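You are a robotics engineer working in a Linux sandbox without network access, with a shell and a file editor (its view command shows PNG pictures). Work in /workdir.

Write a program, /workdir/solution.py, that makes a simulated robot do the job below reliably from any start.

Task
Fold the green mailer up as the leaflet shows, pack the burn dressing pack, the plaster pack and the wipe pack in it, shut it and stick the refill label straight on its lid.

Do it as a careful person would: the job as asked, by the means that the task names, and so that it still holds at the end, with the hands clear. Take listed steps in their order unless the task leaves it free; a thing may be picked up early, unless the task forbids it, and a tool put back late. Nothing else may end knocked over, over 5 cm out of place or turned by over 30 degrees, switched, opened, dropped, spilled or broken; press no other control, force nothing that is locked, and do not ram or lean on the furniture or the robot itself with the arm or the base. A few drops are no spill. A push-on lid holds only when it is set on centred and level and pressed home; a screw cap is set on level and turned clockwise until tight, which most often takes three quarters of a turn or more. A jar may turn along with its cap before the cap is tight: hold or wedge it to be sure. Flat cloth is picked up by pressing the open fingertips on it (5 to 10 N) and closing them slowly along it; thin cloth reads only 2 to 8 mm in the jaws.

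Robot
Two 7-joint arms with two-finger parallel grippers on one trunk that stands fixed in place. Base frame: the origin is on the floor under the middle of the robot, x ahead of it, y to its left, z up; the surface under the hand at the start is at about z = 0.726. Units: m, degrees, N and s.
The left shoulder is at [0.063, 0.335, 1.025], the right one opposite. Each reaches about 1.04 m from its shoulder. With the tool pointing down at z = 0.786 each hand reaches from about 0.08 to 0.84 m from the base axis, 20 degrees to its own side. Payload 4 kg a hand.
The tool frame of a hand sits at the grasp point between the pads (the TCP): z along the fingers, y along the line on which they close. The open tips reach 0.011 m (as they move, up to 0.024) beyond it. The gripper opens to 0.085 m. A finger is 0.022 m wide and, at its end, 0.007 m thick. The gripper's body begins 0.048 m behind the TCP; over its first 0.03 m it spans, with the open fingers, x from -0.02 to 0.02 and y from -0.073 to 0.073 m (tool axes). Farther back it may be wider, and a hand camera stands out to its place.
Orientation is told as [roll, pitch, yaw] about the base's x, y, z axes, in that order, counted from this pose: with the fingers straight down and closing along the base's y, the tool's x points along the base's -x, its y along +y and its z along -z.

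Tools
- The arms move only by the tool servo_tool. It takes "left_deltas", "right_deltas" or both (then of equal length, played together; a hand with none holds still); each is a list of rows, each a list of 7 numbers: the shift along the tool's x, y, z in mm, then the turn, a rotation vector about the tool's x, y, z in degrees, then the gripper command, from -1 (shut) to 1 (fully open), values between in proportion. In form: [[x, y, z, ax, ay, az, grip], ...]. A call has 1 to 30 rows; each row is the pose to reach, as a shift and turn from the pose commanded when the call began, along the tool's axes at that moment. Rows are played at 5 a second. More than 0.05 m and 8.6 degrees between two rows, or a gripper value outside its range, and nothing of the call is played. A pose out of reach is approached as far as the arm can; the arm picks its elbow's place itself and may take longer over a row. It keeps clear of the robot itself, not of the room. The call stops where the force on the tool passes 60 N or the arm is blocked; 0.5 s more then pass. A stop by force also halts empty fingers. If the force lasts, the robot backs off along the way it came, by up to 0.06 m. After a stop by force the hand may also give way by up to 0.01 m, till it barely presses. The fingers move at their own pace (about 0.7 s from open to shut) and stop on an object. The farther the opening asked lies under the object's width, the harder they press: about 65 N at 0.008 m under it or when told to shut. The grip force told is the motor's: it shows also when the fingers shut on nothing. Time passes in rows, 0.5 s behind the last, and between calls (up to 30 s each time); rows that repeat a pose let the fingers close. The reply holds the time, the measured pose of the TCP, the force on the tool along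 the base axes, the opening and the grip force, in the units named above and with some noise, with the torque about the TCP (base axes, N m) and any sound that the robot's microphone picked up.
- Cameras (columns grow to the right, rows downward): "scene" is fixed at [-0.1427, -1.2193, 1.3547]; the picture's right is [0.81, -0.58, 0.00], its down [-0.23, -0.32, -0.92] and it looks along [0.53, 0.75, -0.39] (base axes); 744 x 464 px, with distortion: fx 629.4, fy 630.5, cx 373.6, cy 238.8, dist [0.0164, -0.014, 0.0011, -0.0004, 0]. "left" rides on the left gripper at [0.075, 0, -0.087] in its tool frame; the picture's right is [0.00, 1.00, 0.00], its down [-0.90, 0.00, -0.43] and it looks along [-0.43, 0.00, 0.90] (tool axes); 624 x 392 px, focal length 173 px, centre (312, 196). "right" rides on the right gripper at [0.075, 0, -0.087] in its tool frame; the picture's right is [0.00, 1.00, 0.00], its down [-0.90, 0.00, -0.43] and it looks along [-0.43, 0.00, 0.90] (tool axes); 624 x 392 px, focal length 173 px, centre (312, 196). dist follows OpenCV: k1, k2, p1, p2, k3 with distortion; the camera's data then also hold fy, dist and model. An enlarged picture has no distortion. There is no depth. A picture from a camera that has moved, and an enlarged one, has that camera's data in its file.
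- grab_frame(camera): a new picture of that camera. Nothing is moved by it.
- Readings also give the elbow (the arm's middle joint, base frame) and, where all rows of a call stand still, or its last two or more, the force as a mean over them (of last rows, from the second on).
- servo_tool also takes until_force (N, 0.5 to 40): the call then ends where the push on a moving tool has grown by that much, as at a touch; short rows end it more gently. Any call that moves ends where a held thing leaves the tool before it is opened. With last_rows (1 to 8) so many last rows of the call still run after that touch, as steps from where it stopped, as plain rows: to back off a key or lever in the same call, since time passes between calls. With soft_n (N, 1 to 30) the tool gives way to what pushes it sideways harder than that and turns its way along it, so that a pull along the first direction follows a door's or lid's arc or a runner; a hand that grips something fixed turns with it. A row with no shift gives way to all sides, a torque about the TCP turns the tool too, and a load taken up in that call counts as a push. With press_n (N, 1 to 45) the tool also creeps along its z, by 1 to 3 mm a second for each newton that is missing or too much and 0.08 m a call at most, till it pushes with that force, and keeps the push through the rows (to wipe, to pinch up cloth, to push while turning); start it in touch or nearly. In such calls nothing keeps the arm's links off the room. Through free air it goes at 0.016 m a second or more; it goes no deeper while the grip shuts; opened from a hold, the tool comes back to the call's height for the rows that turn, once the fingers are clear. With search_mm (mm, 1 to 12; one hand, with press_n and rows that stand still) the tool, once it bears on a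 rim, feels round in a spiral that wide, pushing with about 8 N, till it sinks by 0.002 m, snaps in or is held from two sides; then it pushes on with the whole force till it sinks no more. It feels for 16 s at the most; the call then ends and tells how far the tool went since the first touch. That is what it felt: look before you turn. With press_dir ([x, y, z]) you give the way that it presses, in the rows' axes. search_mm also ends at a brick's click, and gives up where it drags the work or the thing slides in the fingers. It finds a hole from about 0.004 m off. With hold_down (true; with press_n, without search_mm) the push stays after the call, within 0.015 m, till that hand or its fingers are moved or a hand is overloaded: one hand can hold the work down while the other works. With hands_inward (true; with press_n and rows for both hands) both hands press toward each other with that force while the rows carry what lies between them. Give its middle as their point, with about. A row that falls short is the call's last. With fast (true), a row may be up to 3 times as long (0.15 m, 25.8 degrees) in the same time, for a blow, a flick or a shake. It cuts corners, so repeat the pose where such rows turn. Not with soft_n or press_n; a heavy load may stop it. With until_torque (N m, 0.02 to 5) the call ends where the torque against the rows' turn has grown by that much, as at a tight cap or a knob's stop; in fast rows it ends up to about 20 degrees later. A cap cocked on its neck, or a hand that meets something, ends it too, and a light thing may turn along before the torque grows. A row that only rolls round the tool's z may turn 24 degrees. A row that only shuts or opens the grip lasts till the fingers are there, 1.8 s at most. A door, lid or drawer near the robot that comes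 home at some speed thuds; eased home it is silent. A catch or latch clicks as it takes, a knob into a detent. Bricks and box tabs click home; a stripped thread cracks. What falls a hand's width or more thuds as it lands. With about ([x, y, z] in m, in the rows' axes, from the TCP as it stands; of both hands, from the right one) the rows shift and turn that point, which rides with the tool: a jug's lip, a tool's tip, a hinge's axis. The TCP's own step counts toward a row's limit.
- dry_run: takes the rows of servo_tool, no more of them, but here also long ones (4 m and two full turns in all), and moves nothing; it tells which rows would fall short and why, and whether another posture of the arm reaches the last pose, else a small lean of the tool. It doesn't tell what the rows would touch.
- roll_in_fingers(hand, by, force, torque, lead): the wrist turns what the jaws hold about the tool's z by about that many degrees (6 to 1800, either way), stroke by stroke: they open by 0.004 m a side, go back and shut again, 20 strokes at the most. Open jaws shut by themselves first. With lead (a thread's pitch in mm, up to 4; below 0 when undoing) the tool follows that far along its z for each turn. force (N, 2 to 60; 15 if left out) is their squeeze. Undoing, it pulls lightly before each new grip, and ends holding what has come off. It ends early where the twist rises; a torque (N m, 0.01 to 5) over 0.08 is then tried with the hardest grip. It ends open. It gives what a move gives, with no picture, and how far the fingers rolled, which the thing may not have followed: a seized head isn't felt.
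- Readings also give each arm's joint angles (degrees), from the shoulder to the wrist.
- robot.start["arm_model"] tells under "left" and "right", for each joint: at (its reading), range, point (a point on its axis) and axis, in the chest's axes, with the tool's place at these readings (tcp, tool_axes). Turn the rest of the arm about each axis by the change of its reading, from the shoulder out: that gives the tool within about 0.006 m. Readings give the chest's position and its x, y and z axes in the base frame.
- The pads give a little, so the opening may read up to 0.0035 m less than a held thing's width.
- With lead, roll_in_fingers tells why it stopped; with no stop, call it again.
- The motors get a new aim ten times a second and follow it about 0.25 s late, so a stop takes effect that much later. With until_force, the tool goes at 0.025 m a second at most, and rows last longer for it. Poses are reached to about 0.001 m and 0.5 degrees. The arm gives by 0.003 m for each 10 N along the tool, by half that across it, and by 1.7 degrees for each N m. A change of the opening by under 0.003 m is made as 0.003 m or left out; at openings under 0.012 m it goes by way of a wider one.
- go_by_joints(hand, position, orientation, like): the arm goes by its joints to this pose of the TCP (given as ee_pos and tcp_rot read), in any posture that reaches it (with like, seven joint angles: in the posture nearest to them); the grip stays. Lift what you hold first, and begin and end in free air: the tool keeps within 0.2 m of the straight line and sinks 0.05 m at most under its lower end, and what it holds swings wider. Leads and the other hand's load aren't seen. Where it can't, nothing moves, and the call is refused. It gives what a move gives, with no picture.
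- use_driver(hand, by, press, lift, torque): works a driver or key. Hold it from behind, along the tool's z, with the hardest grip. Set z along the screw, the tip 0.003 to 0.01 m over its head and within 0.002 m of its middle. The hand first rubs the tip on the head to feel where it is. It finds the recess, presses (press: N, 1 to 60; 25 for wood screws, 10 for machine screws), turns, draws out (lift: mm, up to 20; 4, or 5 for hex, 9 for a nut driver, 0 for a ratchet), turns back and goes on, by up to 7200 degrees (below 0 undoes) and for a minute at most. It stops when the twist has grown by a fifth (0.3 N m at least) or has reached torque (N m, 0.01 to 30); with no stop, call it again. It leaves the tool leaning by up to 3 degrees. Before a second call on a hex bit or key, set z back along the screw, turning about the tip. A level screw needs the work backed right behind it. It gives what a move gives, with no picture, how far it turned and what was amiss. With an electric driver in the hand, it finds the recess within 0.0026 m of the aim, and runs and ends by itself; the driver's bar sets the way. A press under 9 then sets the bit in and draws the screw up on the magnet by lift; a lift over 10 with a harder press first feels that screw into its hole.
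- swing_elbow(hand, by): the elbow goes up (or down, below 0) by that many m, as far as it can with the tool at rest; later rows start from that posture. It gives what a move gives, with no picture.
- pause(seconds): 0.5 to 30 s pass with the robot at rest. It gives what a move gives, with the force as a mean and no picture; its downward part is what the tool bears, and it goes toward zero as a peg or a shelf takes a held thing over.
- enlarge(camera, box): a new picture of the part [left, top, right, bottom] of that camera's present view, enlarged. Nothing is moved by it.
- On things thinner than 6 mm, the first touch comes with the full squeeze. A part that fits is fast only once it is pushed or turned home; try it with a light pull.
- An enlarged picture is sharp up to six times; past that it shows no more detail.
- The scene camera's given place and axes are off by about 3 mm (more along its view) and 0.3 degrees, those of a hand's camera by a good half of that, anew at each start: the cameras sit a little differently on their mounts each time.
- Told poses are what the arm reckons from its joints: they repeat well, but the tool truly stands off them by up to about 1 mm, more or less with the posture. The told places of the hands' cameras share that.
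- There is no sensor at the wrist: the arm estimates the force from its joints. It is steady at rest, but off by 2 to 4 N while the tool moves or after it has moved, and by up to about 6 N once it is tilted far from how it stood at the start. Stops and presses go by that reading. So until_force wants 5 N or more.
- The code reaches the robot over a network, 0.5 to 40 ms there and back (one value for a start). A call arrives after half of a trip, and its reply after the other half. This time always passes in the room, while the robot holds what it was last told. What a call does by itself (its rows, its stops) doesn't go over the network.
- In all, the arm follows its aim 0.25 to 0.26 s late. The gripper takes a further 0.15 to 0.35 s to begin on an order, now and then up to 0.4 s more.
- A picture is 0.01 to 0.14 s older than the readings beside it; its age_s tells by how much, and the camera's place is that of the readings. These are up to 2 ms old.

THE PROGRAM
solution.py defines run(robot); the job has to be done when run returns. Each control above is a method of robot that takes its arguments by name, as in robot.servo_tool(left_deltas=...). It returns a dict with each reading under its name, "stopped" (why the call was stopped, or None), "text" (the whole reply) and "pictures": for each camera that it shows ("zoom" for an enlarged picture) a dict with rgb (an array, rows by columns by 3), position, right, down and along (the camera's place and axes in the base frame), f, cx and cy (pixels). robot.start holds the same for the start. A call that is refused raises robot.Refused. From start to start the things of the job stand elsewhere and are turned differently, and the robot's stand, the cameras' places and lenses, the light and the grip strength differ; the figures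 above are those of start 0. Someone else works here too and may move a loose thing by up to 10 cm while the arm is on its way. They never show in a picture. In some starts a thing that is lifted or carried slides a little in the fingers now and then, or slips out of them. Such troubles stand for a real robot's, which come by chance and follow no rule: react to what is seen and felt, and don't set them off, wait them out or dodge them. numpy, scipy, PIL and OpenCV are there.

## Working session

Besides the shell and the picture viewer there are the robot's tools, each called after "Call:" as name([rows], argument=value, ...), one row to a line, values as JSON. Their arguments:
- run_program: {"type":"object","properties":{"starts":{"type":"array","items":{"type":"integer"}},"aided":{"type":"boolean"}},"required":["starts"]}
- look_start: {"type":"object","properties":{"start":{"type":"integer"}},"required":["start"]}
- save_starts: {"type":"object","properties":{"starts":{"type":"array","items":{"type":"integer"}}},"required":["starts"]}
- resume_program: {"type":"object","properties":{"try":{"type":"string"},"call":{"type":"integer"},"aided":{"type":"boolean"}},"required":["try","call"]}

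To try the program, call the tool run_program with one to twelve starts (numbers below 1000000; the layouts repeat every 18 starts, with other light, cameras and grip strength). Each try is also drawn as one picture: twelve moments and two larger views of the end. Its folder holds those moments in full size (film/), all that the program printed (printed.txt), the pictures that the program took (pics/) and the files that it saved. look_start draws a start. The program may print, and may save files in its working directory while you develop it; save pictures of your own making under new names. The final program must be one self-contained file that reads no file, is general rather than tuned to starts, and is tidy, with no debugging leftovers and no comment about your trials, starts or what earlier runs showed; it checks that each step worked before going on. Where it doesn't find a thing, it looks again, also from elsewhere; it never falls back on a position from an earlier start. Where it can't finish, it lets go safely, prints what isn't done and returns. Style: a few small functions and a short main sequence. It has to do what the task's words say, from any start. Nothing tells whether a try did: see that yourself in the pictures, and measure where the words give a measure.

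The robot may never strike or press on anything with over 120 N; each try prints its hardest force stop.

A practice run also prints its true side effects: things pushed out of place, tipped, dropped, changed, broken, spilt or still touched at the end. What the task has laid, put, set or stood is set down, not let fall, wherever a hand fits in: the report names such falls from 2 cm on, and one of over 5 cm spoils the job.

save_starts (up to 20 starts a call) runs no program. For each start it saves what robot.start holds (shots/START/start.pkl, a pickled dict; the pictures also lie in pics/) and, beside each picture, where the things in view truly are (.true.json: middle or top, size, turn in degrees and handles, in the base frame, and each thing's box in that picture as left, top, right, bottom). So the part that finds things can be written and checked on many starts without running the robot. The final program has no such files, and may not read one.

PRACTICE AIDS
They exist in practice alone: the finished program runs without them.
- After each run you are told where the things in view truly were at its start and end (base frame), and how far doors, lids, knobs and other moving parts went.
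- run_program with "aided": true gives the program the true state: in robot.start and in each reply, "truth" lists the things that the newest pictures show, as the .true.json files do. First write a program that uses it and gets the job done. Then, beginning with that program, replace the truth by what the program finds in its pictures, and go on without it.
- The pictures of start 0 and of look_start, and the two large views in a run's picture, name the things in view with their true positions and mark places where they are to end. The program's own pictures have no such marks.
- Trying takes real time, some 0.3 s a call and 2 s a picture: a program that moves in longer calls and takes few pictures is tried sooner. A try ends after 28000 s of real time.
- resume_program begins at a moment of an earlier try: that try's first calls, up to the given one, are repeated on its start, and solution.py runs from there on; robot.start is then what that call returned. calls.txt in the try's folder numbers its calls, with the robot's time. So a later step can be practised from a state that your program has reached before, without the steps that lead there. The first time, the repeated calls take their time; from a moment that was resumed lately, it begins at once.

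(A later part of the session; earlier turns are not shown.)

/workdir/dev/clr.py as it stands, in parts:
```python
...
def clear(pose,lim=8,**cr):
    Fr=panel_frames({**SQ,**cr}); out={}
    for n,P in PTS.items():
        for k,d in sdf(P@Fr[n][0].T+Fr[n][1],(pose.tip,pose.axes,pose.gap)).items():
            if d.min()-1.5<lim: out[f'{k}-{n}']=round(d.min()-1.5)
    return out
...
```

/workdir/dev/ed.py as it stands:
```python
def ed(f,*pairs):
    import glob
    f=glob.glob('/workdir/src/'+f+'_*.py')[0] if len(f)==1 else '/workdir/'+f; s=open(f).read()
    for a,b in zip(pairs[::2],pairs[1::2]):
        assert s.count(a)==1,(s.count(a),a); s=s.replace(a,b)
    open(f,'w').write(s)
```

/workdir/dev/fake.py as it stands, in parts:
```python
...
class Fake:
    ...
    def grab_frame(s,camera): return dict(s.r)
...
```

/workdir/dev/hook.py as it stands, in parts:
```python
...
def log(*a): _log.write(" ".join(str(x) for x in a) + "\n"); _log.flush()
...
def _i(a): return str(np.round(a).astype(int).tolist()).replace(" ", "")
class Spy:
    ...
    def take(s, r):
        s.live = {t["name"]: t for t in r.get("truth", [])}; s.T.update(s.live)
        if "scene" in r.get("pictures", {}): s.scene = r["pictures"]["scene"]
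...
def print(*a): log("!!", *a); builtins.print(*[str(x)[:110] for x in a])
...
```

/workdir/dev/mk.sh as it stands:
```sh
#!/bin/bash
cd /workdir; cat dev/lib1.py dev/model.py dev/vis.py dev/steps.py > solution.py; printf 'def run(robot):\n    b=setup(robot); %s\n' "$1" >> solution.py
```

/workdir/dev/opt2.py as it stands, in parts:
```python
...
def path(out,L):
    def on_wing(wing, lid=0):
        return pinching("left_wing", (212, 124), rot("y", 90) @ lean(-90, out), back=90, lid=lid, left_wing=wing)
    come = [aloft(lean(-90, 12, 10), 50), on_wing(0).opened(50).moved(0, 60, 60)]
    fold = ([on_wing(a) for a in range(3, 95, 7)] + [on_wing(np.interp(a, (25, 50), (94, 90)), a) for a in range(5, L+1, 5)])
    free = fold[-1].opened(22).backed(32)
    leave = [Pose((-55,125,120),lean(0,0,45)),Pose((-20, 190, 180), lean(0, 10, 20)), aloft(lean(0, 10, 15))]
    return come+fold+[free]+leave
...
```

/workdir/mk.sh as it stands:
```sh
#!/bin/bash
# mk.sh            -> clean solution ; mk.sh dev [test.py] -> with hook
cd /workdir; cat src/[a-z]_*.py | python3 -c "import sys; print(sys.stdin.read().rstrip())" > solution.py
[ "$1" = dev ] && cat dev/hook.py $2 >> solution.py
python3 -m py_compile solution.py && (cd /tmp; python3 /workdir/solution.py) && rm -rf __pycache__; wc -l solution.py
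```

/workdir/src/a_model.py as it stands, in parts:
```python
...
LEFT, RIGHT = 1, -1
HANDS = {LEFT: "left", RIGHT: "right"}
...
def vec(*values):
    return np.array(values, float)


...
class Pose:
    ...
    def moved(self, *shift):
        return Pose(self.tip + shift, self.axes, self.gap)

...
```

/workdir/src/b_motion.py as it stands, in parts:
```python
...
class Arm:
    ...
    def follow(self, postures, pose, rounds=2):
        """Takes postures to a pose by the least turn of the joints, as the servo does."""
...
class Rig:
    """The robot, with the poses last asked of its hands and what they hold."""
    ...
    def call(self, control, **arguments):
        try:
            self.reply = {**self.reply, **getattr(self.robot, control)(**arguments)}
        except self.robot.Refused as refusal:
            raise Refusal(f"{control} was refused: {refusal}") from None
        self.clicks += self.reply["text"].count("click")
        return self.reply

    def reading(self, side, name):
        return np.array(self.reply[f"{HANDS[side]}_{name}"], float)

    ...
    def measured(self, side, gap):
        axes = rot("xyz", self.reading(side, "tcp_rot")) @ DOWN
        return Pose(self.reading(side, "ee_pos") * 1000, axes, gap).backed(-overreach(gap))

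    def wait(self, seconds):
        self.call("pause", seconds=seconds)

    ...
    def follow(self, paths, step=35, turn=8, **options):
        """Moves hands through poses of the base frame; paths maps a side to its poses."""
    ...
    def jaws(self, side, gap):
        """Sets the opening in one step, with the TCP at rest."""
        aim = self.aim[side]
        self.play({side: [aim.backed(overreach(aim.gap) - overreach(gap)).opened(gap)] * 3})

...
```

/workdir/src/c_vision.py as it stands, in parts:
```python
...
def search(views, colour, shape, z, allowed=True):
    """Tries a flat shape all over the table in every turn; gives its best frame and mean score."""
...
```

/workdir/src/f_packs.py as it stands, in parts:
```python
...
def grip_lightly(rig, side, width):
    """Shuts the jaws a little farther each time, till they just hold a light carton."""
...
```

```bash
cd /workdir; cut -c1-330 runs/099_start196/log.txt | sed 's/box\[[^]]*\]//' | head -24; python3 - <<'E'
import glob,re,collections,numpy as np
rows=[]
for d in sorted(glob.glob('runs/0[789]*')):
    if not 76<=int(d[5:8])<=92: continue
    try: L=open(d+'/log.txt').read().split('\n')
    except: continue
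    mx=max([int(x) for x in re.findall(r'R\[[^]]*\]F\[[^]]*\]g0.0/(\d+)','\n'.join(L))] or [0])
    seq=[];S=[]
    for l in L:
        if 'grip_lightly' in l: seq.append(tuple(map(float,re.search(r'g([\d.]+)/(-?\d+)',l).groups())))
        elif seq: S.append(seq[1::2]); seq=[]
    if S: rows.append((mx,d[5:],S))
for mx,d,S in sorted(rows): print(mx,d[9:],' | '.join(''.join(f'{f:.0f}' if f<10 else f'({f:.0f})' for g,f in s)+f' {s[-1][0]}' for s in S))
E
```

```text
4 run/test:1505 t624  llw=1 lwt=91 lid=-1 rbe=90 rfe=90 riw=89 row=90 rwt=90
[('burn dressing pack', [0.624, -0.043, 0.738], [0.096, 0.052, 0.016], -180.0), ('plaster pack', [0.69, -0.378, 0.739], [0.088, 0.05, 0.016], 177.0), ('wipe pack', [0.687, -0.546, 0.739], [0.082, 0.054, 0.016], -179.0)] [ 689.82084707 -379.68004738  742.18593257] [1.000e-01 2.190e+01 1.764e+02]
5 grip_lightly/jaws:347 t626 R[68,-337,11]F[1,-1,0]g57.3/0  
6 grip_lightly/jaws:347 t628 R[68,-337,10]F[1,-1,0]g50.3/0   plaster[690,-379,739,176,0]
7 grip_lightly/jaws:347 t629 R[68,-337,11]F[1,-1,0]g56.2/0  
8 grip_lightly/jaws:347 t630 R[68,-337,10]F[1,-1,0]g49.6/1   plaster[690,-380,739,176,0]
9 grip_lightly/jaws:347 t632 R[68,-337,11]F[1,-1,0]g57.0/0  
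10 grip_lightly/jaws:347 t633 R[68,-337,10]F[1,-1,0]g50.0/1   plaster[690,-379,739,176,0]
11 grip_lightly/jaws:347 t635 R[68,-337,11]F[1,-1,0]g55.9/0  
12 grip_lightly/jaws:347 t636 R[68,-337,10]F[1,-1,0]g49.6/1  
13 grip_lightly/jaws:347 t638 R[68,-337,11]F[1,-1,0]g55.5/0  
14 grip_lightly/jaws:347 t640 R[68,-337,9]F[0,-1,-1]g49.6/0   plaster[691,-379,739,176,0] >> heard: crack stopped in row 3 (right hand): the held thing left the tool; the commanded pose is now the measured one
15 grip_lightly/jaws:347 t641 R[68,-337,10]F[0,-1,-1]g54.4/0  
16 grip_lightly/jaws:347 t642 R[68,-337,9]F[0,-1,-1]g47.7/0  
17 grip_lightly/jaws:347 t644 R[68,-337,10]F[0,-1,-1]g54.4/0  
18 grip_lightly/jaws:347 t645 R[68,-337,9]F[0,-1,-1]g47.7/0  
19 grip_lightly/jaws:347 t647 R[68,-337,10]F[0,-1,-1]g54.4/0  
20 grip_lightly/jaws:347 t648 R[68,-337,9]F[0,-1,-1]g47.7/0  
21 grip_lightly/jaws:347 t650 R[68,-337,10]F[0,-1,-1]g53.6/0  
22 grip_lightly/jaws:347 t651 R[68,-337,9]F[0,-1,-1]g46.2/0  
23 grip_lightly/jaws:347 t653 R[68,-337,10]F[0,-1,-1]g53.6/0  
24 grip_lightly/jaws:347 t654 R[68,-337,9]F[0,-1,-1]g46.2/0  
Traceback (most recent call last):
  File "solution.py", line 1497, in run
18 35 0223 52.0 | 02225 49.6 | 01114 53.6
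18 64 011224 51.6 | 001223 49.5 | 01223 53.7
18 144 00122 51.9 | 0012 49.9 | 00123 53.9
19 41 0023 52.0 | 0013 49.9 | 0022 54.1 | 2013 54.1
20 123 01224 51.7 | 0122 49.6 | 0012(21) 52.0 | 00011224 52.7
22 124 012(25) 51.1 | 0023 50.0 | 01226 53.6
23 37 1123 51.9 | 102 49.9 | 1022 53.9
26 67 0123 51.5 | 012 49.7 | 1022 53.6
26 113 012 52.0 | 1023 49.7 | 00223 53.6
29 24 103 51.5 | 0023 49.6 | 002 53.6
29 48 03 51.8 | 0023 50.0
31 57 112 51.6 | 0023 49.6 | 1023 53.6
32 133 0023 51.7 | 0023 49.8 | 1023 53.6
34 63 003 51.7 | 13 50.0 | 0023 53.6
35 131 002 51.6 | 0213 49.6 | 113 53.6
38 128 204 52.0 | 204 50.1 | 103 54.0
41 49 003 52.0 | 003 49.9 | 0213 53.6
41 66 0203 51.7 | 002 49.6 | 003 53.7
42 83 113 51.5 | 0213 49.6 | 03 53.6
44 70 1024 51.1 | 1023 49.2 | 0023 53.3
45 39 213 51.7 | 024 49.7 | 003 53.6
46 86 02 52.0 | 003 50.0 | 0000000000 50.4 | 104 54.0
49 60 004 52.0 | 104 50.0 | 024 54.0
49 163 003 51.7 | 103 49.8 | 003 53.6
52 50 025 52.1 | 03 50.0 | 24 54.7
52 76 003 51.5 | 013 49.6 | 0103 53.6
52 134 113 51.7 | 0113 49.7 | 0013 53.3
53 59 104 52.1 | 104 50.1 | 013 54.0
54 77 202 51.3 | 0113 49.1 | 01223 53.2
54 80 003 51.5 | 018 48.8 | 0024 53.0
55 54 02 52.0 | 214 49.9 | 02 54.1
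57 140 014 51.6 | 104 49.7 | 24 54.7
58 127 02 51.6 | 124 49.6 | 103 53.6
59 130 214 51.5 | 112 49.7 | 0214 53.6
60 73 03 52.0 | 113 49.6 | 0213 53.6
63 82 115 52.2 | 004 50.0 | 004 54.0
66 126 105 52.1 | 03 50.0 | 005 54.0
67 78 114 51.6 | 002 49.6 | 103 53.6
68 135 214 51.6 | 02 49.9 | 114 53.6
69 61 04 52.1 | 03 50.2 | 03 54.0
69 74 3 51.9 | 004 49.9 | 03 53.9
69 88 02 51.6 | 113 49.7 | 03 53.7
71 145 0215 51.4 | 004 49.6 | 104 53.6
72 125 0214 51.5 | 0224 49.6 | 0114 53.8
74 69 10213 50.7 | 0102 49.2 | 0113 53.2
76 65 105 51.6 | 104 49.6 | 114 53.6
78 129 10214 51.2 | 01214 48.8 | 113 53.6
79 71 14 52.0 | 025 49.7 | 03 54.1
82 40 114 51.7 | 104 49.6 | 03 53.6
83 132 002 51.1 | 0123 49.1 | 11224 52.6
86 38 115 51.6 | 03 49.7 | 02 53.5
87 18 114 51.5 | 014 49.7 | 004 53.6
87 79 003 51.6 | 103 49.7 | 0114 53.6
```

```bash
cd /workdir
cat > dev/x8.py <<'E'

def test(robot):
    rig = Rig(robot); rig.aim[RIGHT].gap = 74
    for gap in (52, 50.4, 50.2, 50, 49.8, 49.6, 49.4, 49.4, 49.2, 49.2, 49.0, 49.0, 48.8, 48.8, 48.7, 48.6, 48.6, 48.5, 48.4, 48.3):
        rig.jaws(RIGHT, gap + 7); rig.jaws(RIGHT, gap)
        R = [(rig.gap(RIGHT), float(rig.reading(RIGHT, "grasp_force")))]
        for _ in range(8):
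            rig.wait(0.5); R.append((rig.gap(RIGHT), float(rig.reading(RIGHT, "grasp_force"))))
        R = np.array(R); log("DATA", gap, R[:, 0].round(1).tolist(), R[:, 1].tolist(), (R.mean(0) - (gap, 0)).round(2))
E
./mk.sh dev dev/x8.py; grep -n "" runs/097_start179/calls.txt | sed -n '262,296p' | awk '{printf "%s:%s ", $2,substr($4,1,5)}'
```

```text
1511 solution.py
625.7:go_by 627.1:servo 627.2:grab_ 627.4:grab_ 627.5:enlar 628.6:servo 630.1:servo 631.6:servo 633.2:servo 634.7:servo 636.2:servo 637.5:servo 639.1:servo 640.4:servo 641.9:servo 643.5:servo 645.5:servo 647.4:servo 649.8:servo 651.2:servo 652.5:servo 654.8:servo 656.2:go_by 658.3:servo 661.4:go_by 662.5:servo 662.6:grab_ 662.6:enlar 662.7:grab_ 662.7:enlar 665.8:go_by 666.9:servo 666.9:grab_ 667.2:grab_ 667.3:enlar 
```

Call:
resume_program(try="098_start196", call=269)

```text
start 196: the program ran to its end; ended at 845 s after 200 calls; force stops 0; side effects: refill plasters broken; picture: runs/100_start196/film.png
truly, at the start (base frame, m): green mailer middle [0.563, -0.019, 0.728], turned -107.0 degrees; burn dressing pack middle [0.689, -0.461, 0.739], turned 179.0 degrees; green mailer inside top [0.567, -0.02, 0.73], turned -107.0 degrees; plaster pack middle [0.69, -0.378, 0.739], turned 177.0 degrees; wipe pack middle [0.687, -0.546, 0.739], turned -179.0 degrees; refill label middle [0.631, 0.305, 0.802], turned -94.0 degrees; green mailer left front ear middle [0.507, 0.125, 0.728], turned to -0.0 degrees (shut 90.0, open 0.0); green mailer left outer wall middle [0.601, 0.108, 0.728], turned to 0.0 degrees (shut 90.0, open 0.0); green mailer left wall top middle [0.612, 0.145, 0.728], turned to 0.0 degrees (shut 90.0, open 0.0); green mailer left inner wall middle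 [0.622, 0.18, 0.728], turned to 0.0 degrees (shut 90.0, open 0.0); green mailer front wall middle [0.471, 0.008, 0.728], turned to 0.0 degrees (shut 90.0, open 0.0); green mailer left back ear middle [0.689, 0.071, 0.728], turned to 0.0 degrees (shut 90.0, open 0.0); label feeder middle [0.668, 0.303, 0.764], turned -94.0 degrees; green mailer back wall middle [0.655, -0.047, 0.728], turned to -0.0 degrees (shut 90.0, open 0.0); green mailer right front ear middle [0.437, -0.109, 0.728], turned to -0.0 degrees (shut 90.0, open 0.0); green mailer right inner wall middle [0.503, -0.219, 0.728], turned to 0.0 degrees (shut 90.0, open 0.0)
truly, at the end (base frame, m): green mailer middle [0.624, -0.043, 0.728], turned -90.0 degrees; burn dressing pack middle [0.624, -0.043, 0.738], turned -180.0 degrees; green mailer inside top [0.628, -0.043, 0.73], turned -90.0 degrees; plaster pack middle [0.691, -0.379, 0.739], turned 176.0 degrees; wipe pack middle [0.687, -0.546, 0.739], turned -179.0 degrees; refill label middle [0.631, 0.305, 0.802], turned -94.0 degrees; refill tray middle [0.689, -0.461, 0.734], turned 179.0 degrees; green mailer right outer wall middle [0.624, -0.142, 0.763], turned to 89.6 degrees (shut 90.0, open 0.0); green mailer right lid wing middle [0.687, -0.156, 0.858], turned to 0.0 degrees (shut 90.0, open 0.0); green mailer left lid wing middle [0.687, 0.069, 0.858], turned to 1.2 degrees (shut 90.0, open 0.0); green mailer right wall top middle [0.624, -0.138, 0.797], turned to 90.3 degrees (shut 90.0, open 0.0); green mailer right inner wall middle [0.624, -0.135, 0.763], turned to 89.1 degrees (shut 90.0, open 0.0); green mailer tuck flap middle [0.689, -0.043, 0.948], turned to -0.0 degrees (shut 90.0, open 0.0); green mailer left wall top middle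 [0.624, 0.052, 0.797], turned to 90.6 degrees (shut 90.0, open 0.0); label feeder middle [0.668, 0.303, 0.764], turned -94.0 degrees; green mailer lid middle [0.688, -0.043, 0.857], turned to -0.7 degrees (shut 90.0, open 0.0)
truly, parts that move: green mailer left front ear turns from 90 (shut) to 0 (open) degrees: -0 at the start, -0 to -0 on the way, -0 at the end; green mailer left outer wall turns from 90 (shut) to 0 (open) degrees: 0 at the start, 0 to 0 on the way, 0 at the end; green mailer left wall top turns from 90 (shut) to 0 (open) degrees: 0 at the start, 0 to 90.6 on the way, 90.6 at the end; green mailer left inner wall turns from 90 (shut) to 0 (open) degrees: 0 at the start, 0 to 0 on the way, 0 at the end; green mailer front wall turns from 90 (shut) to 0 (open) degrees: 0 at the start, 0 to 0 on the way, 0 at the end; green mailer left back ear turns from 90 (shut) to 0 (open) degrees: 0 at the start, 0 to 0 on the way, 0 at the end; green mailer back wall turns from 90 (shut) to 0 (open) degrees: -0 at the start, -0 to -0 on the way, -0 at the end; green mailer right front ear turns from 90 (shut) to 0 (open) degrees: -0 at the start, -0 to -0 on the way, -0 at the end
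```

```bash
cd /workdir; grep -E "DATA|crack" runs/100_start196/log.txt | cut -c1-200 | tr -d ','
```

```text
DATA 52 [52.5 52.5 52.5 52.5 52.5 52.5 52.5 52.5 52.5] [0.0 0.0 0.0 0.1 0.0 0.1 0.1 0.1 0.0] [0.5  0.04]
DATA 50.4 [50.3 50.3 50.3 50.3 50.3 50.3 50.3 50.3 50.3] [0.0 0.0 0.2 0.0 0.0 0.1 0.1 0.1 0.0] [-0.1   0.06]
DATA 50.2 [50.3 50.3 50.3 50.3 50.3 50.3 50.3 50.3 50.3] [0.1 0.0 0.0 0.0 0.0 0.0 0.2 0.1 0.1] [0.1  0.06]
DATA 50 [50.3 50.3 50.3 50.3 50.3 50.3 50.3 50.3 50.3] [0.1 0.0 0.2 0.1 0.1 0.0 0.1 0.0 0.1] [0.3  0.08]
DATA 49.8 [50.3 50.3 50.3 50.3 50.3 50.3 50.3 50.3 50.3] [0.1 0.1 0.0 0.0 0.2 0.1 0.0 0.0 0.2] [0.5  0.08]
DATA 49.6 [50.3 50.3 50.3 50.3 50.3 50.3 50.3 50.3 50.3] [0.1 0.1 0.1 0.0 0.0 0.2 0.0 0.0 0.1] [0.7  0.07]
DATA 49.4 [49.6 49.6 49.6 49.6 49.6 49.6 49.6 49.6 49.6] [1.3 0.7 1.3 0.8 1.2 1.2 0.8 1.7 1.3] [0.2  1.14]
DATA 49.4 [50.0 50.0 50.0 50.0 50.0 50.0 50.0 50.0 50.0] [0.8 0.3 0.8 1.3 1.0 0.7 0.7 0.7 0.6] [0.6  0.77]
DATA 49.2 [50.0 50.0 50.0 50.0 50.0 50.0 50.0 50.0 50.0] [0.2 0.5 0.1 0.7 0.8 0.5 0.2 0.9 0.4] [0.8  0.48]
DATA 49.2 [49.6 49.6 49.6 49.6 49.6 49.6 49.6 49.6 49.6] [1.3 2.0 1.8 1.5 1.7 2.0 1.5 1.5 1.6] [0.4  1.66]
DATA 49.0 [50.0 50.0 50.0 50.0 50.0 50.0 50.0 50.0 50.0] [1.0 1.0 1.2 1.0 0.4 0.6 1.0 1.3 0.5] [1.   0.89]
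DATA 49.0 [49.6 49.6 49.6 49.6 49.6 49.6 49.6 49.6 49.6] [1.0 1.4 1.9 2.1 2.5 2.2 1.3 2.1 1.7] [0.6 1.8]
DATA 48.8 [49.6 49.6 49.6 49.6 49.6 49.6 49.6 49.6 49.6] [0.9 1.2 0.7 0.8 1.0 0.9 1.1 0.8 0.4] [0.8  0.87]
DATA 48.8 [49.6 49.6 49.6 49.6 49.6 49.6 49.6 49.6 49.6] [2.2 2.2 1.7 1.4 2.3 2.5 2.3 2.1 1.5] [0.8  2.02]
DATA 48.7 [49.6 49.6 49.6 49.6 49.6 49.6 49.6 49.6 49.6] [1.0 0.8 1.3 0.5 0.9 0.8 0.8 0.6 0.8] [0.9  0.83]
DATA 48.6 [49.6 49.6 49.6 49.6 49.6 49.6 49.6 49.6 49.6] [1.7 2.0 1.8 1.7 2.3 2.1 2.4 1.7 2.0] [1.   1.97]
DATA 48.6 [49.6 49.6 49.6 49.6 49.6 49.6 49.6 49.6 49.6] [2.5 3.2 2.8 1.9 2.4 2.3 2.3 2.9 2.1] [1.   2.49]
172 test/jaws:347 t814 R[692-380736]F[1-10]g48.5/0  >> heard: crack stopped in row 3 (right hand): the held thing left the tool; the commanded pose is now the measured one
DATA 48.5 [48.5 48.5 48.5 48.5 48.5 48.5 48.5 48.5 48.5] [0.0 0.0 0.0 0.0 0.1 0.1 0.0 0.1 0.0] [0.   0.03]
DATA 48.4 [48.5 48.5 48.5 48.5 48.5 48.5 48.5 48.5 48.5] [0.1 0.0 0.1 0.0 0.1 0.0 0.0 0.0 0.0] [0.1  0.03]
DATA 48.3 [48.5 48.5 48.5 48.5 48.5 48.5 48.5 48.5 48.5] [0.0 0.0 0.0 0.1 0.0 0.1 0.1 0.1 0.1] [0.2  0.06]
```

```bash
cd /workdir; python3 - <<'E'
import sys; sys.path.insert(0,'dev')
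from ed import ed
ed('b','''    def holds(self, side):
        return self.gap(side) > self.holding[side] and self.reading(side, "grasp_force") > 0.7
''','''    def mean_grip(self, side):
        return np.mean([self.call("pause", seconds=0.5)[HANDS[side] + "_grasp_force"] for _ in range(4)])

    def holds(self, side):
        return self.gap(side) > self.holding[side] and (
            self.reading(side, "grasp_force") > 0.7 or self.mean_grip(side) > 0.25)
''')
ed('f','''    """Shuts the jaws a little farther each time, till they just hold a light carton."""
    for gap in np.arange(width - 0.2, width - 4, -0.4):
        rig.jaws(side, gap + 7)
        rig.jaws(side, gap)
        if rig.reading(side, "grasp_force") > 2.2:
            rig.holding[side] = gap - 5
            return gap
''','''    """Shuts the jaws by degrees on a light carton, never a whole millimetre under its width."""
    gap = width - 0.2
    for enough in np.linspace(2.2, 0.8, 15):
        rig.jaws(side, gap + 7)
        rig.jaws(side, gap)
        force = rig.mean_grip(side)
        if force > enough:
            rig.holding[side] = gap - 5
            return gap
        gap = max(gap - 0.25, rig.gap(side) - 0.75 if force > 0.25 else 0)
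''')
E
cat > dev/x8.py <<'E'

def test(robot):
    rig = Rig(robot); rig.aim[RIGHT].gap = 74
    mg = rig.mean_grip; seq = []
    def m(side):
        f = mg(side); seq.append(f"{rig.aim[side].gap:.2f}/{rig.gap(side):.1f}/{f:.1f}"); return f
    rig.mean_grip = m
    def where():
        spy.n += 1; spy.take(spy.r.grab_frame(camera="right")); t = spy.T["plaster pack"]
        return _i(vec(*t["centre"]) * 1000 - rig.measured(RIGHT, 50).tip) + f" tilt {t['tilt']} f{mg(RIGHT):.1f}"
    for k in range(8):
        seq.clear()
        if k < 5: gap = grip_lightly(rig, RIGHT, 50 + 0.1 * k)
        else:
            gap = 49.3; rig.jaws(RIGHT, gap + 7); rig.jaws(RIGHT, gap); m(RIGHT)
        a = where(); p = rig.aim[RIGHT]
        rig.follow({RIGHT: [p.moved(0, 0, 15)]}, step=15); b = where()
        rig.follow({RIGHT: [p.moved(0, -50, 15), p.moved(0, 0, 15)]}, step=25); rig.wait(8); c = where()
        rig.follow({RIGHT: [p]}, step=4); rig.holding.clear(); rig.jaws(RIGHT, 70 + k * 0.7)
        log("DATA", *seq, "|", a, b, c)
E
./mk.sh dev dev/x8.py
```

```text
1529 solution.py
```

Call:
resume_program(try="098_start196", call=269, aided=true)

```text
start 196: the program ran to its end; ended at 1130 s after 418 calls; force stops 0; side effects: none; picture: runs/101_start196/film.png
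truly, at the start (base frame, m): green mailer middle [0.563, -0.019, 0.728], turned -107.0 degrees; burn dressing pack middle [0.689, -0.461, 0.739], turned 179.0 degrees; green mailer inside top [0.567, -0.02, 0.73], turned -107.0 degrees; plaster pack middle [0.69, -0.378, 0.739], turned 177.0 degrees; wipe pack middle [0.687, -0.546, 0.739], turned -179.0 degrees; refill label middle [0.631, 0.305, 0.802], turned -94.0 degrees; green mailer left front ear middle [0.507, 0.125, 0.728], turned to -0.0 degrees (shut 90.0, open 0.0); green mailer left outer wall middle [0.601, 0.108, 0.728], turned to 0.0 degrees (shut 90.0, open 0.0); green mailer left wall top middle [0.612, 0.145, 0.728], turned to 0.0 degrees (shut 90.0, open 0.0); green mailer left inner wall middle [0.622, 0.18, 0.728], turned to 0.0 degrees (shut 90.0, open 0.0); green mailer front wall middle [0.471, 0.008, 0.728], turned to 0.0 degrees (shut 90.0, open 0.0); green mailer left back ear middle [0.689, 0.071, 0.728], turned to 0.0 degrees (shut 90.0, open 0.0); label feeder middle [0.668, 0.303, 0.764], turned -94.0 degrees; green mailer back wall middle [0.655, -0.047, 0.728], turned to -0.0 degrees (shut 90.0, open 0.0); green mailer right front ear middle [0.437, -0.109, 0.728], turned to -0.0 degrees (shut 90.0, open 0.0); green mailer right inner wall middle [0.503, -0.219, 0.728], turned to 0.0 degrees (shut 90.0, open 0.0)
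truly, at the end (base frame, m): green mailer middle [0.624, -0.043, 0.728], turned -90.0 degrees; burn dressing pack middle [0.624, -0.043, 0.738], turned -180.0 degrees; green mailer inside top [0.628, -0.043, 0.73], turned -90.0 degrees; plaster pack middle [0.692, -0.379, 0.739], turned 177.0 degrees; wipe pack middle [0.687, -0.546, 0.739], turned -179.0 degrees; refill label middle [0.631, 0.305, 0.802], turned -94.0 degrees; refill tray middle [0.689, -0.461, 0.734], turned 179.0 degrees; green mailer right outer wall middle [0.624, -0.142, 0.763], turned to 89.6 degrees (shut 90.0, open 0.0); green mailer right lid wing middle [0.687, -0.156, 0.858], turned to 0.0 degrees (shut 90.0, open 0.0); green mailer left lid wing middle [0.687, 0.069, 0.858], turned to 1.2 degrees (shut 90.0, open 0.0); green mailer right wall top middle [0.624, -0.138, 0.797], turned to 90.3 degrees (shut 90.0, open 0.0); green mailer right inner wall middle [0.624, -0.135, 0.763], turned to 89.1 degrees (shut 90.0, open 0.0); green mailer tuck flap middle [0.689, -0.043, 0.948], turned to -0.0 degrees (shut 90.0, open 0.0); green mailer left wall top middle [0.624, 0.052, 0.797], turned to 90.6 degrees (shut 90.0, open 0.0); label feeder middle [0.668, 0.303, 0.764], turned -94.0 degrees; green mailer lid middle [0.688, -0.043, 0.857], turned to -0.7 degrees (shut 90.0, open 0.0)
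truly, parts that move: green mailer left front ear turns from 90 (shut) to 0 (open) degrees: -0 at the start, -0 to -0 on the way, -0 at the end; green mailer left outer wall turns from 90 (shut) to 0 (open) degrees: 0 at the start, 0 to 0 on the way, 0 at the end; green mailer left wall top turns from 90 (shut) to 0 (open) degrees: 0 at the start, 0 to 90.6 on the way, 90.6 at the end; green mailer left inner wall turns from 90 (shut) to 0 (open) degrees: 0 at the start, 0 to 0 on the way, 0 at the end; green mailer front wall turns from 90 (shut) to 0 (open) degrees: 0 at the start, 0 to 0 on the way, 0 at the end; green mailer left back ear turns from 90 (shut) to 0 (open) degrees: 0 at the start, 0 to 0 on the way, 0 at the end; green mailer back wall turns from 90 (shut) to 0 (open) degrees: -0 at the start, -0 to -0 on the way, -0 at the end; green mailer right front ear turns from 90 (shut) to 0 (open) degrees: -0 at the start, -0 to -0 on the way, -0 at the end
```

```bash
cd /workdir; grep -E "DATA|crack|left the|Trouble" runs/101_start196/log.txt | cut -c1-300 | tr -d ''
```

```text
DATA 49.80/50.3/0.0 49.55/49.6/1.1 49.30/50.0/0.3 49.25/50.0/0.3 49.25/49.6/1.5 49.00/50.0/0.7 49.25/50.0/0.6 49.25/49.6/1.5 49.00/49.6/0.7 48.85/49.6/1.6 | [-2,1,2] tilt 0 f1.9 [-1,0,2] tilt 0 f1.8 [-2,0,2] tilt 0 f2.0
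DATA 49.90/50.3/0.0 49.65/49.6/0.9 49.40/50.0/0.9 49.25/49.6/2.0 | [-2,1,2] tilt 0 f1.4 [-2,0,2] tilt 0 f1.6 [-2,1,2] tilt 0 f1.7
DATA 50.00/50.3/0.0 49.75/50.0/1.1 49.50/50.0/0.3 49.25/49.6/1.6 49.00/50.0/0.8 49.25/50.0/0.6 49.25/49.6/1.6 | [-2,0,2] tilt 0 f1.6 [-2,1,3] tilt 0 f1.5 [-1,1,2] tilt 0 f1.8
DATA 50.10/50.3/0.1 49.85/50.3/0.0 49.60/50.0/1.1 49.35/50.0/0.6 49.25/49.6/1.7 49.00/50.0/0.8 49.25/50.0/0.2 49.00/49.6/1.4 48.85/50.0/1.2 49.25/50.0/0.6 49.25/49.6/1.8 | [-2,1,2] tilt 0 f1.7 [-1,0,2] tilt 0 f1.4 [-1,0,2] tilt 0 f1.4
DATA 50.20/50.3/0.1 49.95/50.3/0.1 49.70/50.0/1.2 49.45/50.0/0.5 49.25/49.6/1.8 49.00/50.0/1.0 49.25/50.0/0.7 49.25/49.6/1.8 | [-1,1,2] tilt 0 f1.8 [-1,0,2] tilt 0 f1.4 [-2,0,2] tilt 0 f1.8
DATA 49.30/50.0/0.8 | [-1,0,2] tilt 0 f0.9 [-1,0,3] tilt 0 f1.1 [-2,1,2] tilt 0 f0.9
DATA 49.30/50.0/0.3 | [-1,1,2] tilt 0 f0.5 [-1,0,2] tilt 0 f0.5 [-1,1,2] tilt 0 f0.5
DATA 49.30/50.0/0.2 | [-1,0,3] tilt 0 f0.3 [-1,1,-12] tilt 0 f0.1 [-1,1,-12] tilt 0 f0.1
```

```bash
cd /workdir && ./mk.sh && cp solution.py dev/clean_v5.py && wc -l solution.py && python -m py_compile solution.py && diff dev/clean_v4.py solution.py; grep -n "open(\|truth\|import " solution.py
```

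```text
1427 solution.py
1427 solution.py
296a297,299
>     def mean_grip(self, side):
>         return np.mean([self.call("pause", seconds=0.5)[HANDS[side] + "_grasp_force"] for _ in range(4)])
> 
298c301,302
<         return self.gap(side) > self.holding[side] and self.reading(side, "grasp_force") > 0.7
---
>         return self.gap(side) > self.holding[side] and (
>             self.reading(side, "grasp_force") > 0.7 or self.mean_grip(side) > 0.25)
1096,1097c1100,1102
<     """Shuts the jaws a little farther each time, till they just hold a light carton."""
<     for gap in np.arange(width - 0.2, width - 4, -0.4):
---
>     """Shuts the jaws by degrees on a light carton, never a whole millimetre under its width."""
>     gap = width - 0.2
>     for enough in np.linspace(2.2, 0.8, 15):
1100c1105,1106
<         if rig.reading(side, "grasp_force") > 2.2:
---
>         force = rig.mean_grip(side)
>         if force > enough:
1102a1109
>         gap = max(gap - 0.25, rig.gap(side) - 0.75 if force > 0.25 else 0)
8:import contextlib
9:import functools
10:import itertools
11:import re
13:import cv2
14:import numpy as np
15:from scipy import ndimage, optimize
16:from scipy.spatial.transform import Rotation
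```

Call:
run_program(starts=[200,201,202,203,204,205,206,207,208,209,210,211], aided=false)

```text
start 200: the program ran to its end; ended at 1035 s after 495 calls; force stops 0; side effects: none; picture: runs/102_start200/film.png
truly, at the start (base frame, m): green mailer middle [0.595, -0.08, 0.726], turned -104.0 degrees; burn dressing pack middle [0.626, -0.524, 0.737], turned -140.0 degrees; green mailer inside top [0.599, -0.081, 0.728], turned -104.0 degrees; plaster pack middle [0.573, -0.46, 0.737], turned -142.0 degrees; wipe pack middle [0.681, -0.589, 0.737], turned -138.0 degrees; refill label middle [0.69, 0.258, 0.8], turned -111.0 degrees; green mailer left front ear middle [0.533, 0.062, 0.726], turned to -0.0 degrees (shut 90.0, open 0.0); refill tray middle [0.626, -0.524, 0.732], turned -140.0 degrees; green mailer left outer wall middle [0.627, 0.049, 0.726], turned to 0.0 degrees (shut 90.0, open 0.0); green mailer left wall top middle [0.637, 0.086, 0.726], turned to 0.0 degrees (shut 90.0, open 0.0); green mailer left inner wall middle [0.646, 0.122, 0.726], turned to 0.0 degrees (shut 90.0, open 0.0); green mailer front wall middle [0.502, -0.056, 0.726], turned to 0.0 degrees (shut 90.0, open 0.0); green mailer left back ear middle [0.717, 0.016, 0.726], turned to 0.0 degrees (shut 90.0, open 0.0); label feeder middle [0.724, 0.245, 0.762], turned -111.0 degrees; green mailer right inner wall middle [0.544, -0.281, 0.726], turned to 0.0 degrees (shut 90.0, open 0.0); green mailer back wall middle [0.688, -0.103, 0.726], turned to -0.0 degrees (shut 90.0, open 0.0)
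truly, at the end (base frame, m): refill label middle [0.63, -0.066, 0.795], turned -91.0 degrees; green mailer lid middle [0.629, -0.044, 0.793], turned to 91.5 degrees (shut 90.0, open 0.0); green mailer right wall top middle [0.629, -0.139, 0.795], turned to 90.5 degrees (shut 90.0, open 0.0); green mailer left wall top middle [0.629, 0.051, 0.795], turned to 90.8 degrees (shut 90.0, open 0.0); green mailer front wall middle [0.567, -0.044, 0.761], turned to 89.4 degrees (shut 90.0, open 0.0); green mailer tuck flap middle [0.57, -0.044, 0.76], turned to 88.1 degrees (shut 90.0, open 0.0); green mailer right lid wing middle [0.63, -0.131, 0.767], turned to 89.1 degrees (shut 90.0, open 0.0); green mailer back wall middle [0.69, -0.044, 0.761], turned to 90.7 degrees (shut 90.0, open 0.0); green mailer left lid wing middle [0.63, 0.043, 0.767], turned to 89.1 degrees (shut 90.0, open 0.0); green mailer right inner wall middle [0.629, -0.135, 0.761], turned to 89.0 degrees (shut 90.0, open 0.0); green mailer right outer wall middle [0.629, -0.143, 0.761], turned to 89.6 degrees (shut 90.0, open 0.0); green mailer left inner wall middle [0.629, 0.047, 0.761], turned to 88.6 degrees (shut 90.0, open 0.0); green mailer left outer wall middle [0.629, 0.054, 0.761], turned to 89.6 degrees (shut 90.0, open 0.0); label feeder middle [0.724, 0.245, 0.762], turned -111.0 degrees; mailer leaflet middle [1.028, -0.131, 0.858], turned -98.0 degrees
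truly, parts that move: green mailer left front ear turns from 90 (shut) to 0 (open) degrees: -0 at the start, -16.1 to 172 on the way, 89.8 at the end; green mailer left outer wall turns from 90 (shut) to 0 (open) degrees: 0 at the start, 0 to 90.4 on the way, 89.6 at the end; green mailer left wall top turns from 90 (shut) to 0 (open) degrees: 0 at the start, 0 to 92.6 on the way, 90.8 at the end; green mailer left inner wall turns from 90 (shut) to 0 (open) degrees: 0 at the start, 0 to 108.3 on the way, 88.6 at the end; green mailer front wall turns from 90 (shut) to 0 (open) degrees: 0 at the start, 0 to 142.2 on the way, 89.4 at the end; green mailer left back ear turns from 90 (shut) to 0 (open) degrees: 0 at the start, -15 to 121 on the way, 89.6 at the end; green mailer right inner wall turns from 90 (shut) to 0 (open) degrees: 0 at the start, 0 to 104.3 on the way, 89 at the end; green mailer back wall turns from 90 (shut) to 0 (open) degrees: -0 at the start, -0.1 to 148.6 on the way, 90.7 at the end

start 201: the program ran to its end; ended at 1035 s after 485 calls; force stops 0; side effects: none; picture: runs/102_start201/film.png
truly, at the start (base frame, m): green mailer middle [0.562, -0.014, 0.733], turned -120.0 degrees; burn dressing pack middle [0.502, -0.464, 0.743], turned -5.0 degrees; green mailer inside top [0.565, -0.016, 0.734], turned -120.0 degrees; plaster pack middle [0.494, -0.547, 0.743], turned -7.0 degrees; wipe pack middle [0.509, -0.379, 0.743], turned -3.0 degrees; refill label middle [0.587, 0.291, 0.806], turned -61.0 degrees; green mailer left front ear middle [0.541, 0.139, 0.733], turned to -0.0 degrees (shut 90.0, open 0.0); green mailer front wall middle [0.479, 0.033, 0.733], turned to 0.0 degrees (shut 90.0,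 open 0.0); green mailer left outer wall middle [0.628, 0.101, 0.733], turned to 0.0 degrees (shut 90.0, open 0.0); green mailer left wall top middle [0.647, 0.134, 0.733], turned to 0.0 degrees (shut 90.0, open 0.0); green mailer left inner wall middle [0.665, 0.166, 0.733], turned to 0.0 degrees (shut 90.0, open 0.0); green mailer left back ear middle [0.705, 0.045, 0.733], turned to 0.0 degrees (shut 90.0, open 0.0); label feeder middle [0.62, 0.309, 0.769], turned -61.0 degrees; green mailer back wall middle [0.645, -0.062, 0.733], turned to -0.0 degrees (shut 90.0, open 0.0); green mailer right front ear middle [0.419, -0.073, 0.733], turned to -0.0 degrees (shut 90.0, open 0.0); refill tray middle [0.502, -0.464, 0.738], turned -5.0 degrees
truly, at the end (base frame, m): refill label middle [0.629, -0.064, 0.801], turned -90.0 degrees; green mailer lid middle [0.628, -0.045, 0.8], turned to 91.5 degrees (shut 90.0, open 0.0); green mailer right wall top middle [0.627, -0.14, 0.802], turned to 88.6 degrees (shut 90.0, open 0.0); green mailer left wall top middle [0.627, 0.05, 0.802], turned to 90.3 degrees (shut 90.0, open 0.0); green mailer front wall middle [0.566, -0.045, 0.767], turned to 89.4 degrees (shut 90.0, open 0.0); green mailer tuck flap middle [0.569, -0.045, 0.766], turned to 88.1 degrees (shut 90.0, open 0.0); green mailer right lid wing middle [0.629, -0.132, 0.774], turned to 89.1 degrees (shut 90.0, open 0.0); green mailer back wall middle [0.688, -0.045, 0.768], turned to 90.7 degrees (shut 90.0, open 0.0); green mailer left lid wing middle [0.629, 0.043, 0.774], turned to 89.1 degrees (shut 90.0, open 0.0); green mailer right inner wall middle [0.627, -0.136, 0.768], turned to 90.8 degrees (shut 90.0, open 0.0); green mailer right outer wall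 middle [0.627, -0.143, 0.768], turned to 89.6 degrees (shut 90.0, open 0.0); green mailer left inner wall middle [0.627, 0.047, 0.768], turned to 89.1 degrees (shut 90.0, open 0.0); green mailer left outer wall middle [0.627, 0.054, 0.768], turned to 89.6 degrees (shut 90.0, open 0.0); label feeder middle [0.62, 0.309, 0.769], turned -61.0 degrees; mailer leaflet middle [1.006, -0.136, 0.864], turned -97.0 degrees
truly, parts that move: green mailer left front ear turns from 90 (shut) to 0 (open) degrees: -0 at the start, -13.9 to 172 on the way, 89.8 at the end; green mailer front wall turns from 90 (shut) to 0 (open) degrees: 0 at the start, 0 to 141.6 on the way, 89.4 at the end; green mailer left outer wall turns from 90 (shut) to 0 (open) degrees: 0 at the start, 0 to 90.4 on the way, 89.6 at the end; green mailer left wall top turns from 90 (shut) to 0 (open) degrees: 0 at the start, 0 to 93.3 on the way, 90.3 at the end; green mailer left inner wall turns from 90 (shut) to 0 (open) degrees: 0 at the start, 0 to 103.4 on the way, 89.1 at the end; green mailer left back ear turns from 90 (shut) to 0 (open) degrees: 0 at the start, -14.1 to 119.6 on the way, 89.6 at the end; green mailer back wall turns from 90 (shut) to 0 (open) degrees: -0 at the start, -0.1 to 148.4 on the way, 90.7 at the end; green mailer right front ear turns from 90 (shut) to 0 (open) degrees: -0 at the start, -13.9 to 172 on the way, 89.9 at the end

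start 202: the program ran to its end; ended at 1064 s after 513 calls; force stops 0; side effects: none; picture: runs/102_start202/film.png
truly, at the start (base frame, m): green mailer middle [0.589, -0.164, 0.727], turned -32.0 degrees; burn dressing pack middle [0.578, -0.557, 0.738], turned -73.0 degrees; green mailer inside top [0.591, -0.161, 0.729], turned -32.0 degrees; plaster pack middle [0.498, -0.581, 0.738], turned -75.0 degrees; wipe pack middle [0.659, -0.531, 0.738], turned -71.0 degrees; refill label middle [0.577, 0.225, 0.801], turned -115.0 degrees; refill tray middle [0.578, -0.557, 0.733], turned -73.0 degrees; green mailer left back ear middle [0.535, -0.019, 0.727], turned to 0.0 degrees (shut 90.0, open 0.0); green mailer left lid wing middle [0.594, 0.057, 0.727], turned to 0.0 degrees (shut 90.0, open 0.0); green mailer left outer wall middle [0.476, -0.094, 0.727], turned to -0.0 degrees (shut 90.0, open 0.0); green mailer left wall top middle [0.444, -0.074, 0.727], turned to -0.0 degrees (shut 90.0, open 0.0); label feeder middle [0.61, 0.21, 0.763], turned -115.0 degrees; green mailer back wall middle [0.64, -0.083, 0.727], turned to -0.0 degrees (shut 90.0, open 0.0); green mailer lid middle [0.69, -0.003, 0.727], turned to 0.0 degrees (shut 90.0, open 0.0); green mailer left inner wall middle [0.412, -0.054, 0.727], turned to -0.0 degrees (shut 90.0, open 0.0); green mailer right front ear middle [0.643, -0.31, 0.727], turned to -0.0 degrees (shut 90.0, open 0.0)
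truly, at the end (base frame, m): refill label middle [0.634, -0.06, 0.796], turned -92.0 degrees; green mailer lid middle [0.633, -0.04, 0.794], turned to 91.5 degrees (shut 90.0, open 0.0); green mailer right wall top middle [0.63, -0.135, 0.796], turned to 92.7 degrees (shut 90.0, open 0.0); green mailer left wall top middle [0.635, 0.055, 0.796], turned to 87.7 degrees (shut 90.0, open 0.0); green mailer front wall middle [0.571, -0.038, 0.762], turned to 89.4 degrees (shut 90.0, open 0.0); green mailer tuck flap middle [0.574, -0.038, 0.761], turned to 88.1 degrees (shut 90.0, open 0.0); green mailer right lid wing middle [0.632, -0.127, 0.768], turned to 89.1 degrees (shut 90.0, open 0.0); green mailer right inner wall middle [0.63, -0.131, 0.762], turned to 86.7 degrees (shut 90.0, open 0.0); green mailer back wall middle [0.694, -0.041, 0.762], turned to 90.7 degrees (shut 90.0, open 0.0); green mailer right outer wall middle [0.63, -0.138, 0.762], turned to 89.6 degrees (shut 90.0, open 0.0); green mailer left lid wing middle [0.636, 0.048, 0.768], turned to 89.1 degrees (shut 90.0, open 0.0); green mailer left inner wall middle [0.635, 0.052, 0.763], turned to 91.8 degrees (shut 90.0, open 0.0); green mailer left outer wall middle [0.635, 0.059, 0.762], turned to 89.6 degrees (shut 90.0, open 0.0); label feeder middle [0.61, 0.21, 0.763], turned -115.0 degrees; mailer leaflet middle [1.007, -0.176, 0.858], turned -94.0 degrees; green plug middle [0.804, 0.02, 1.422], turned -6.0 degrees
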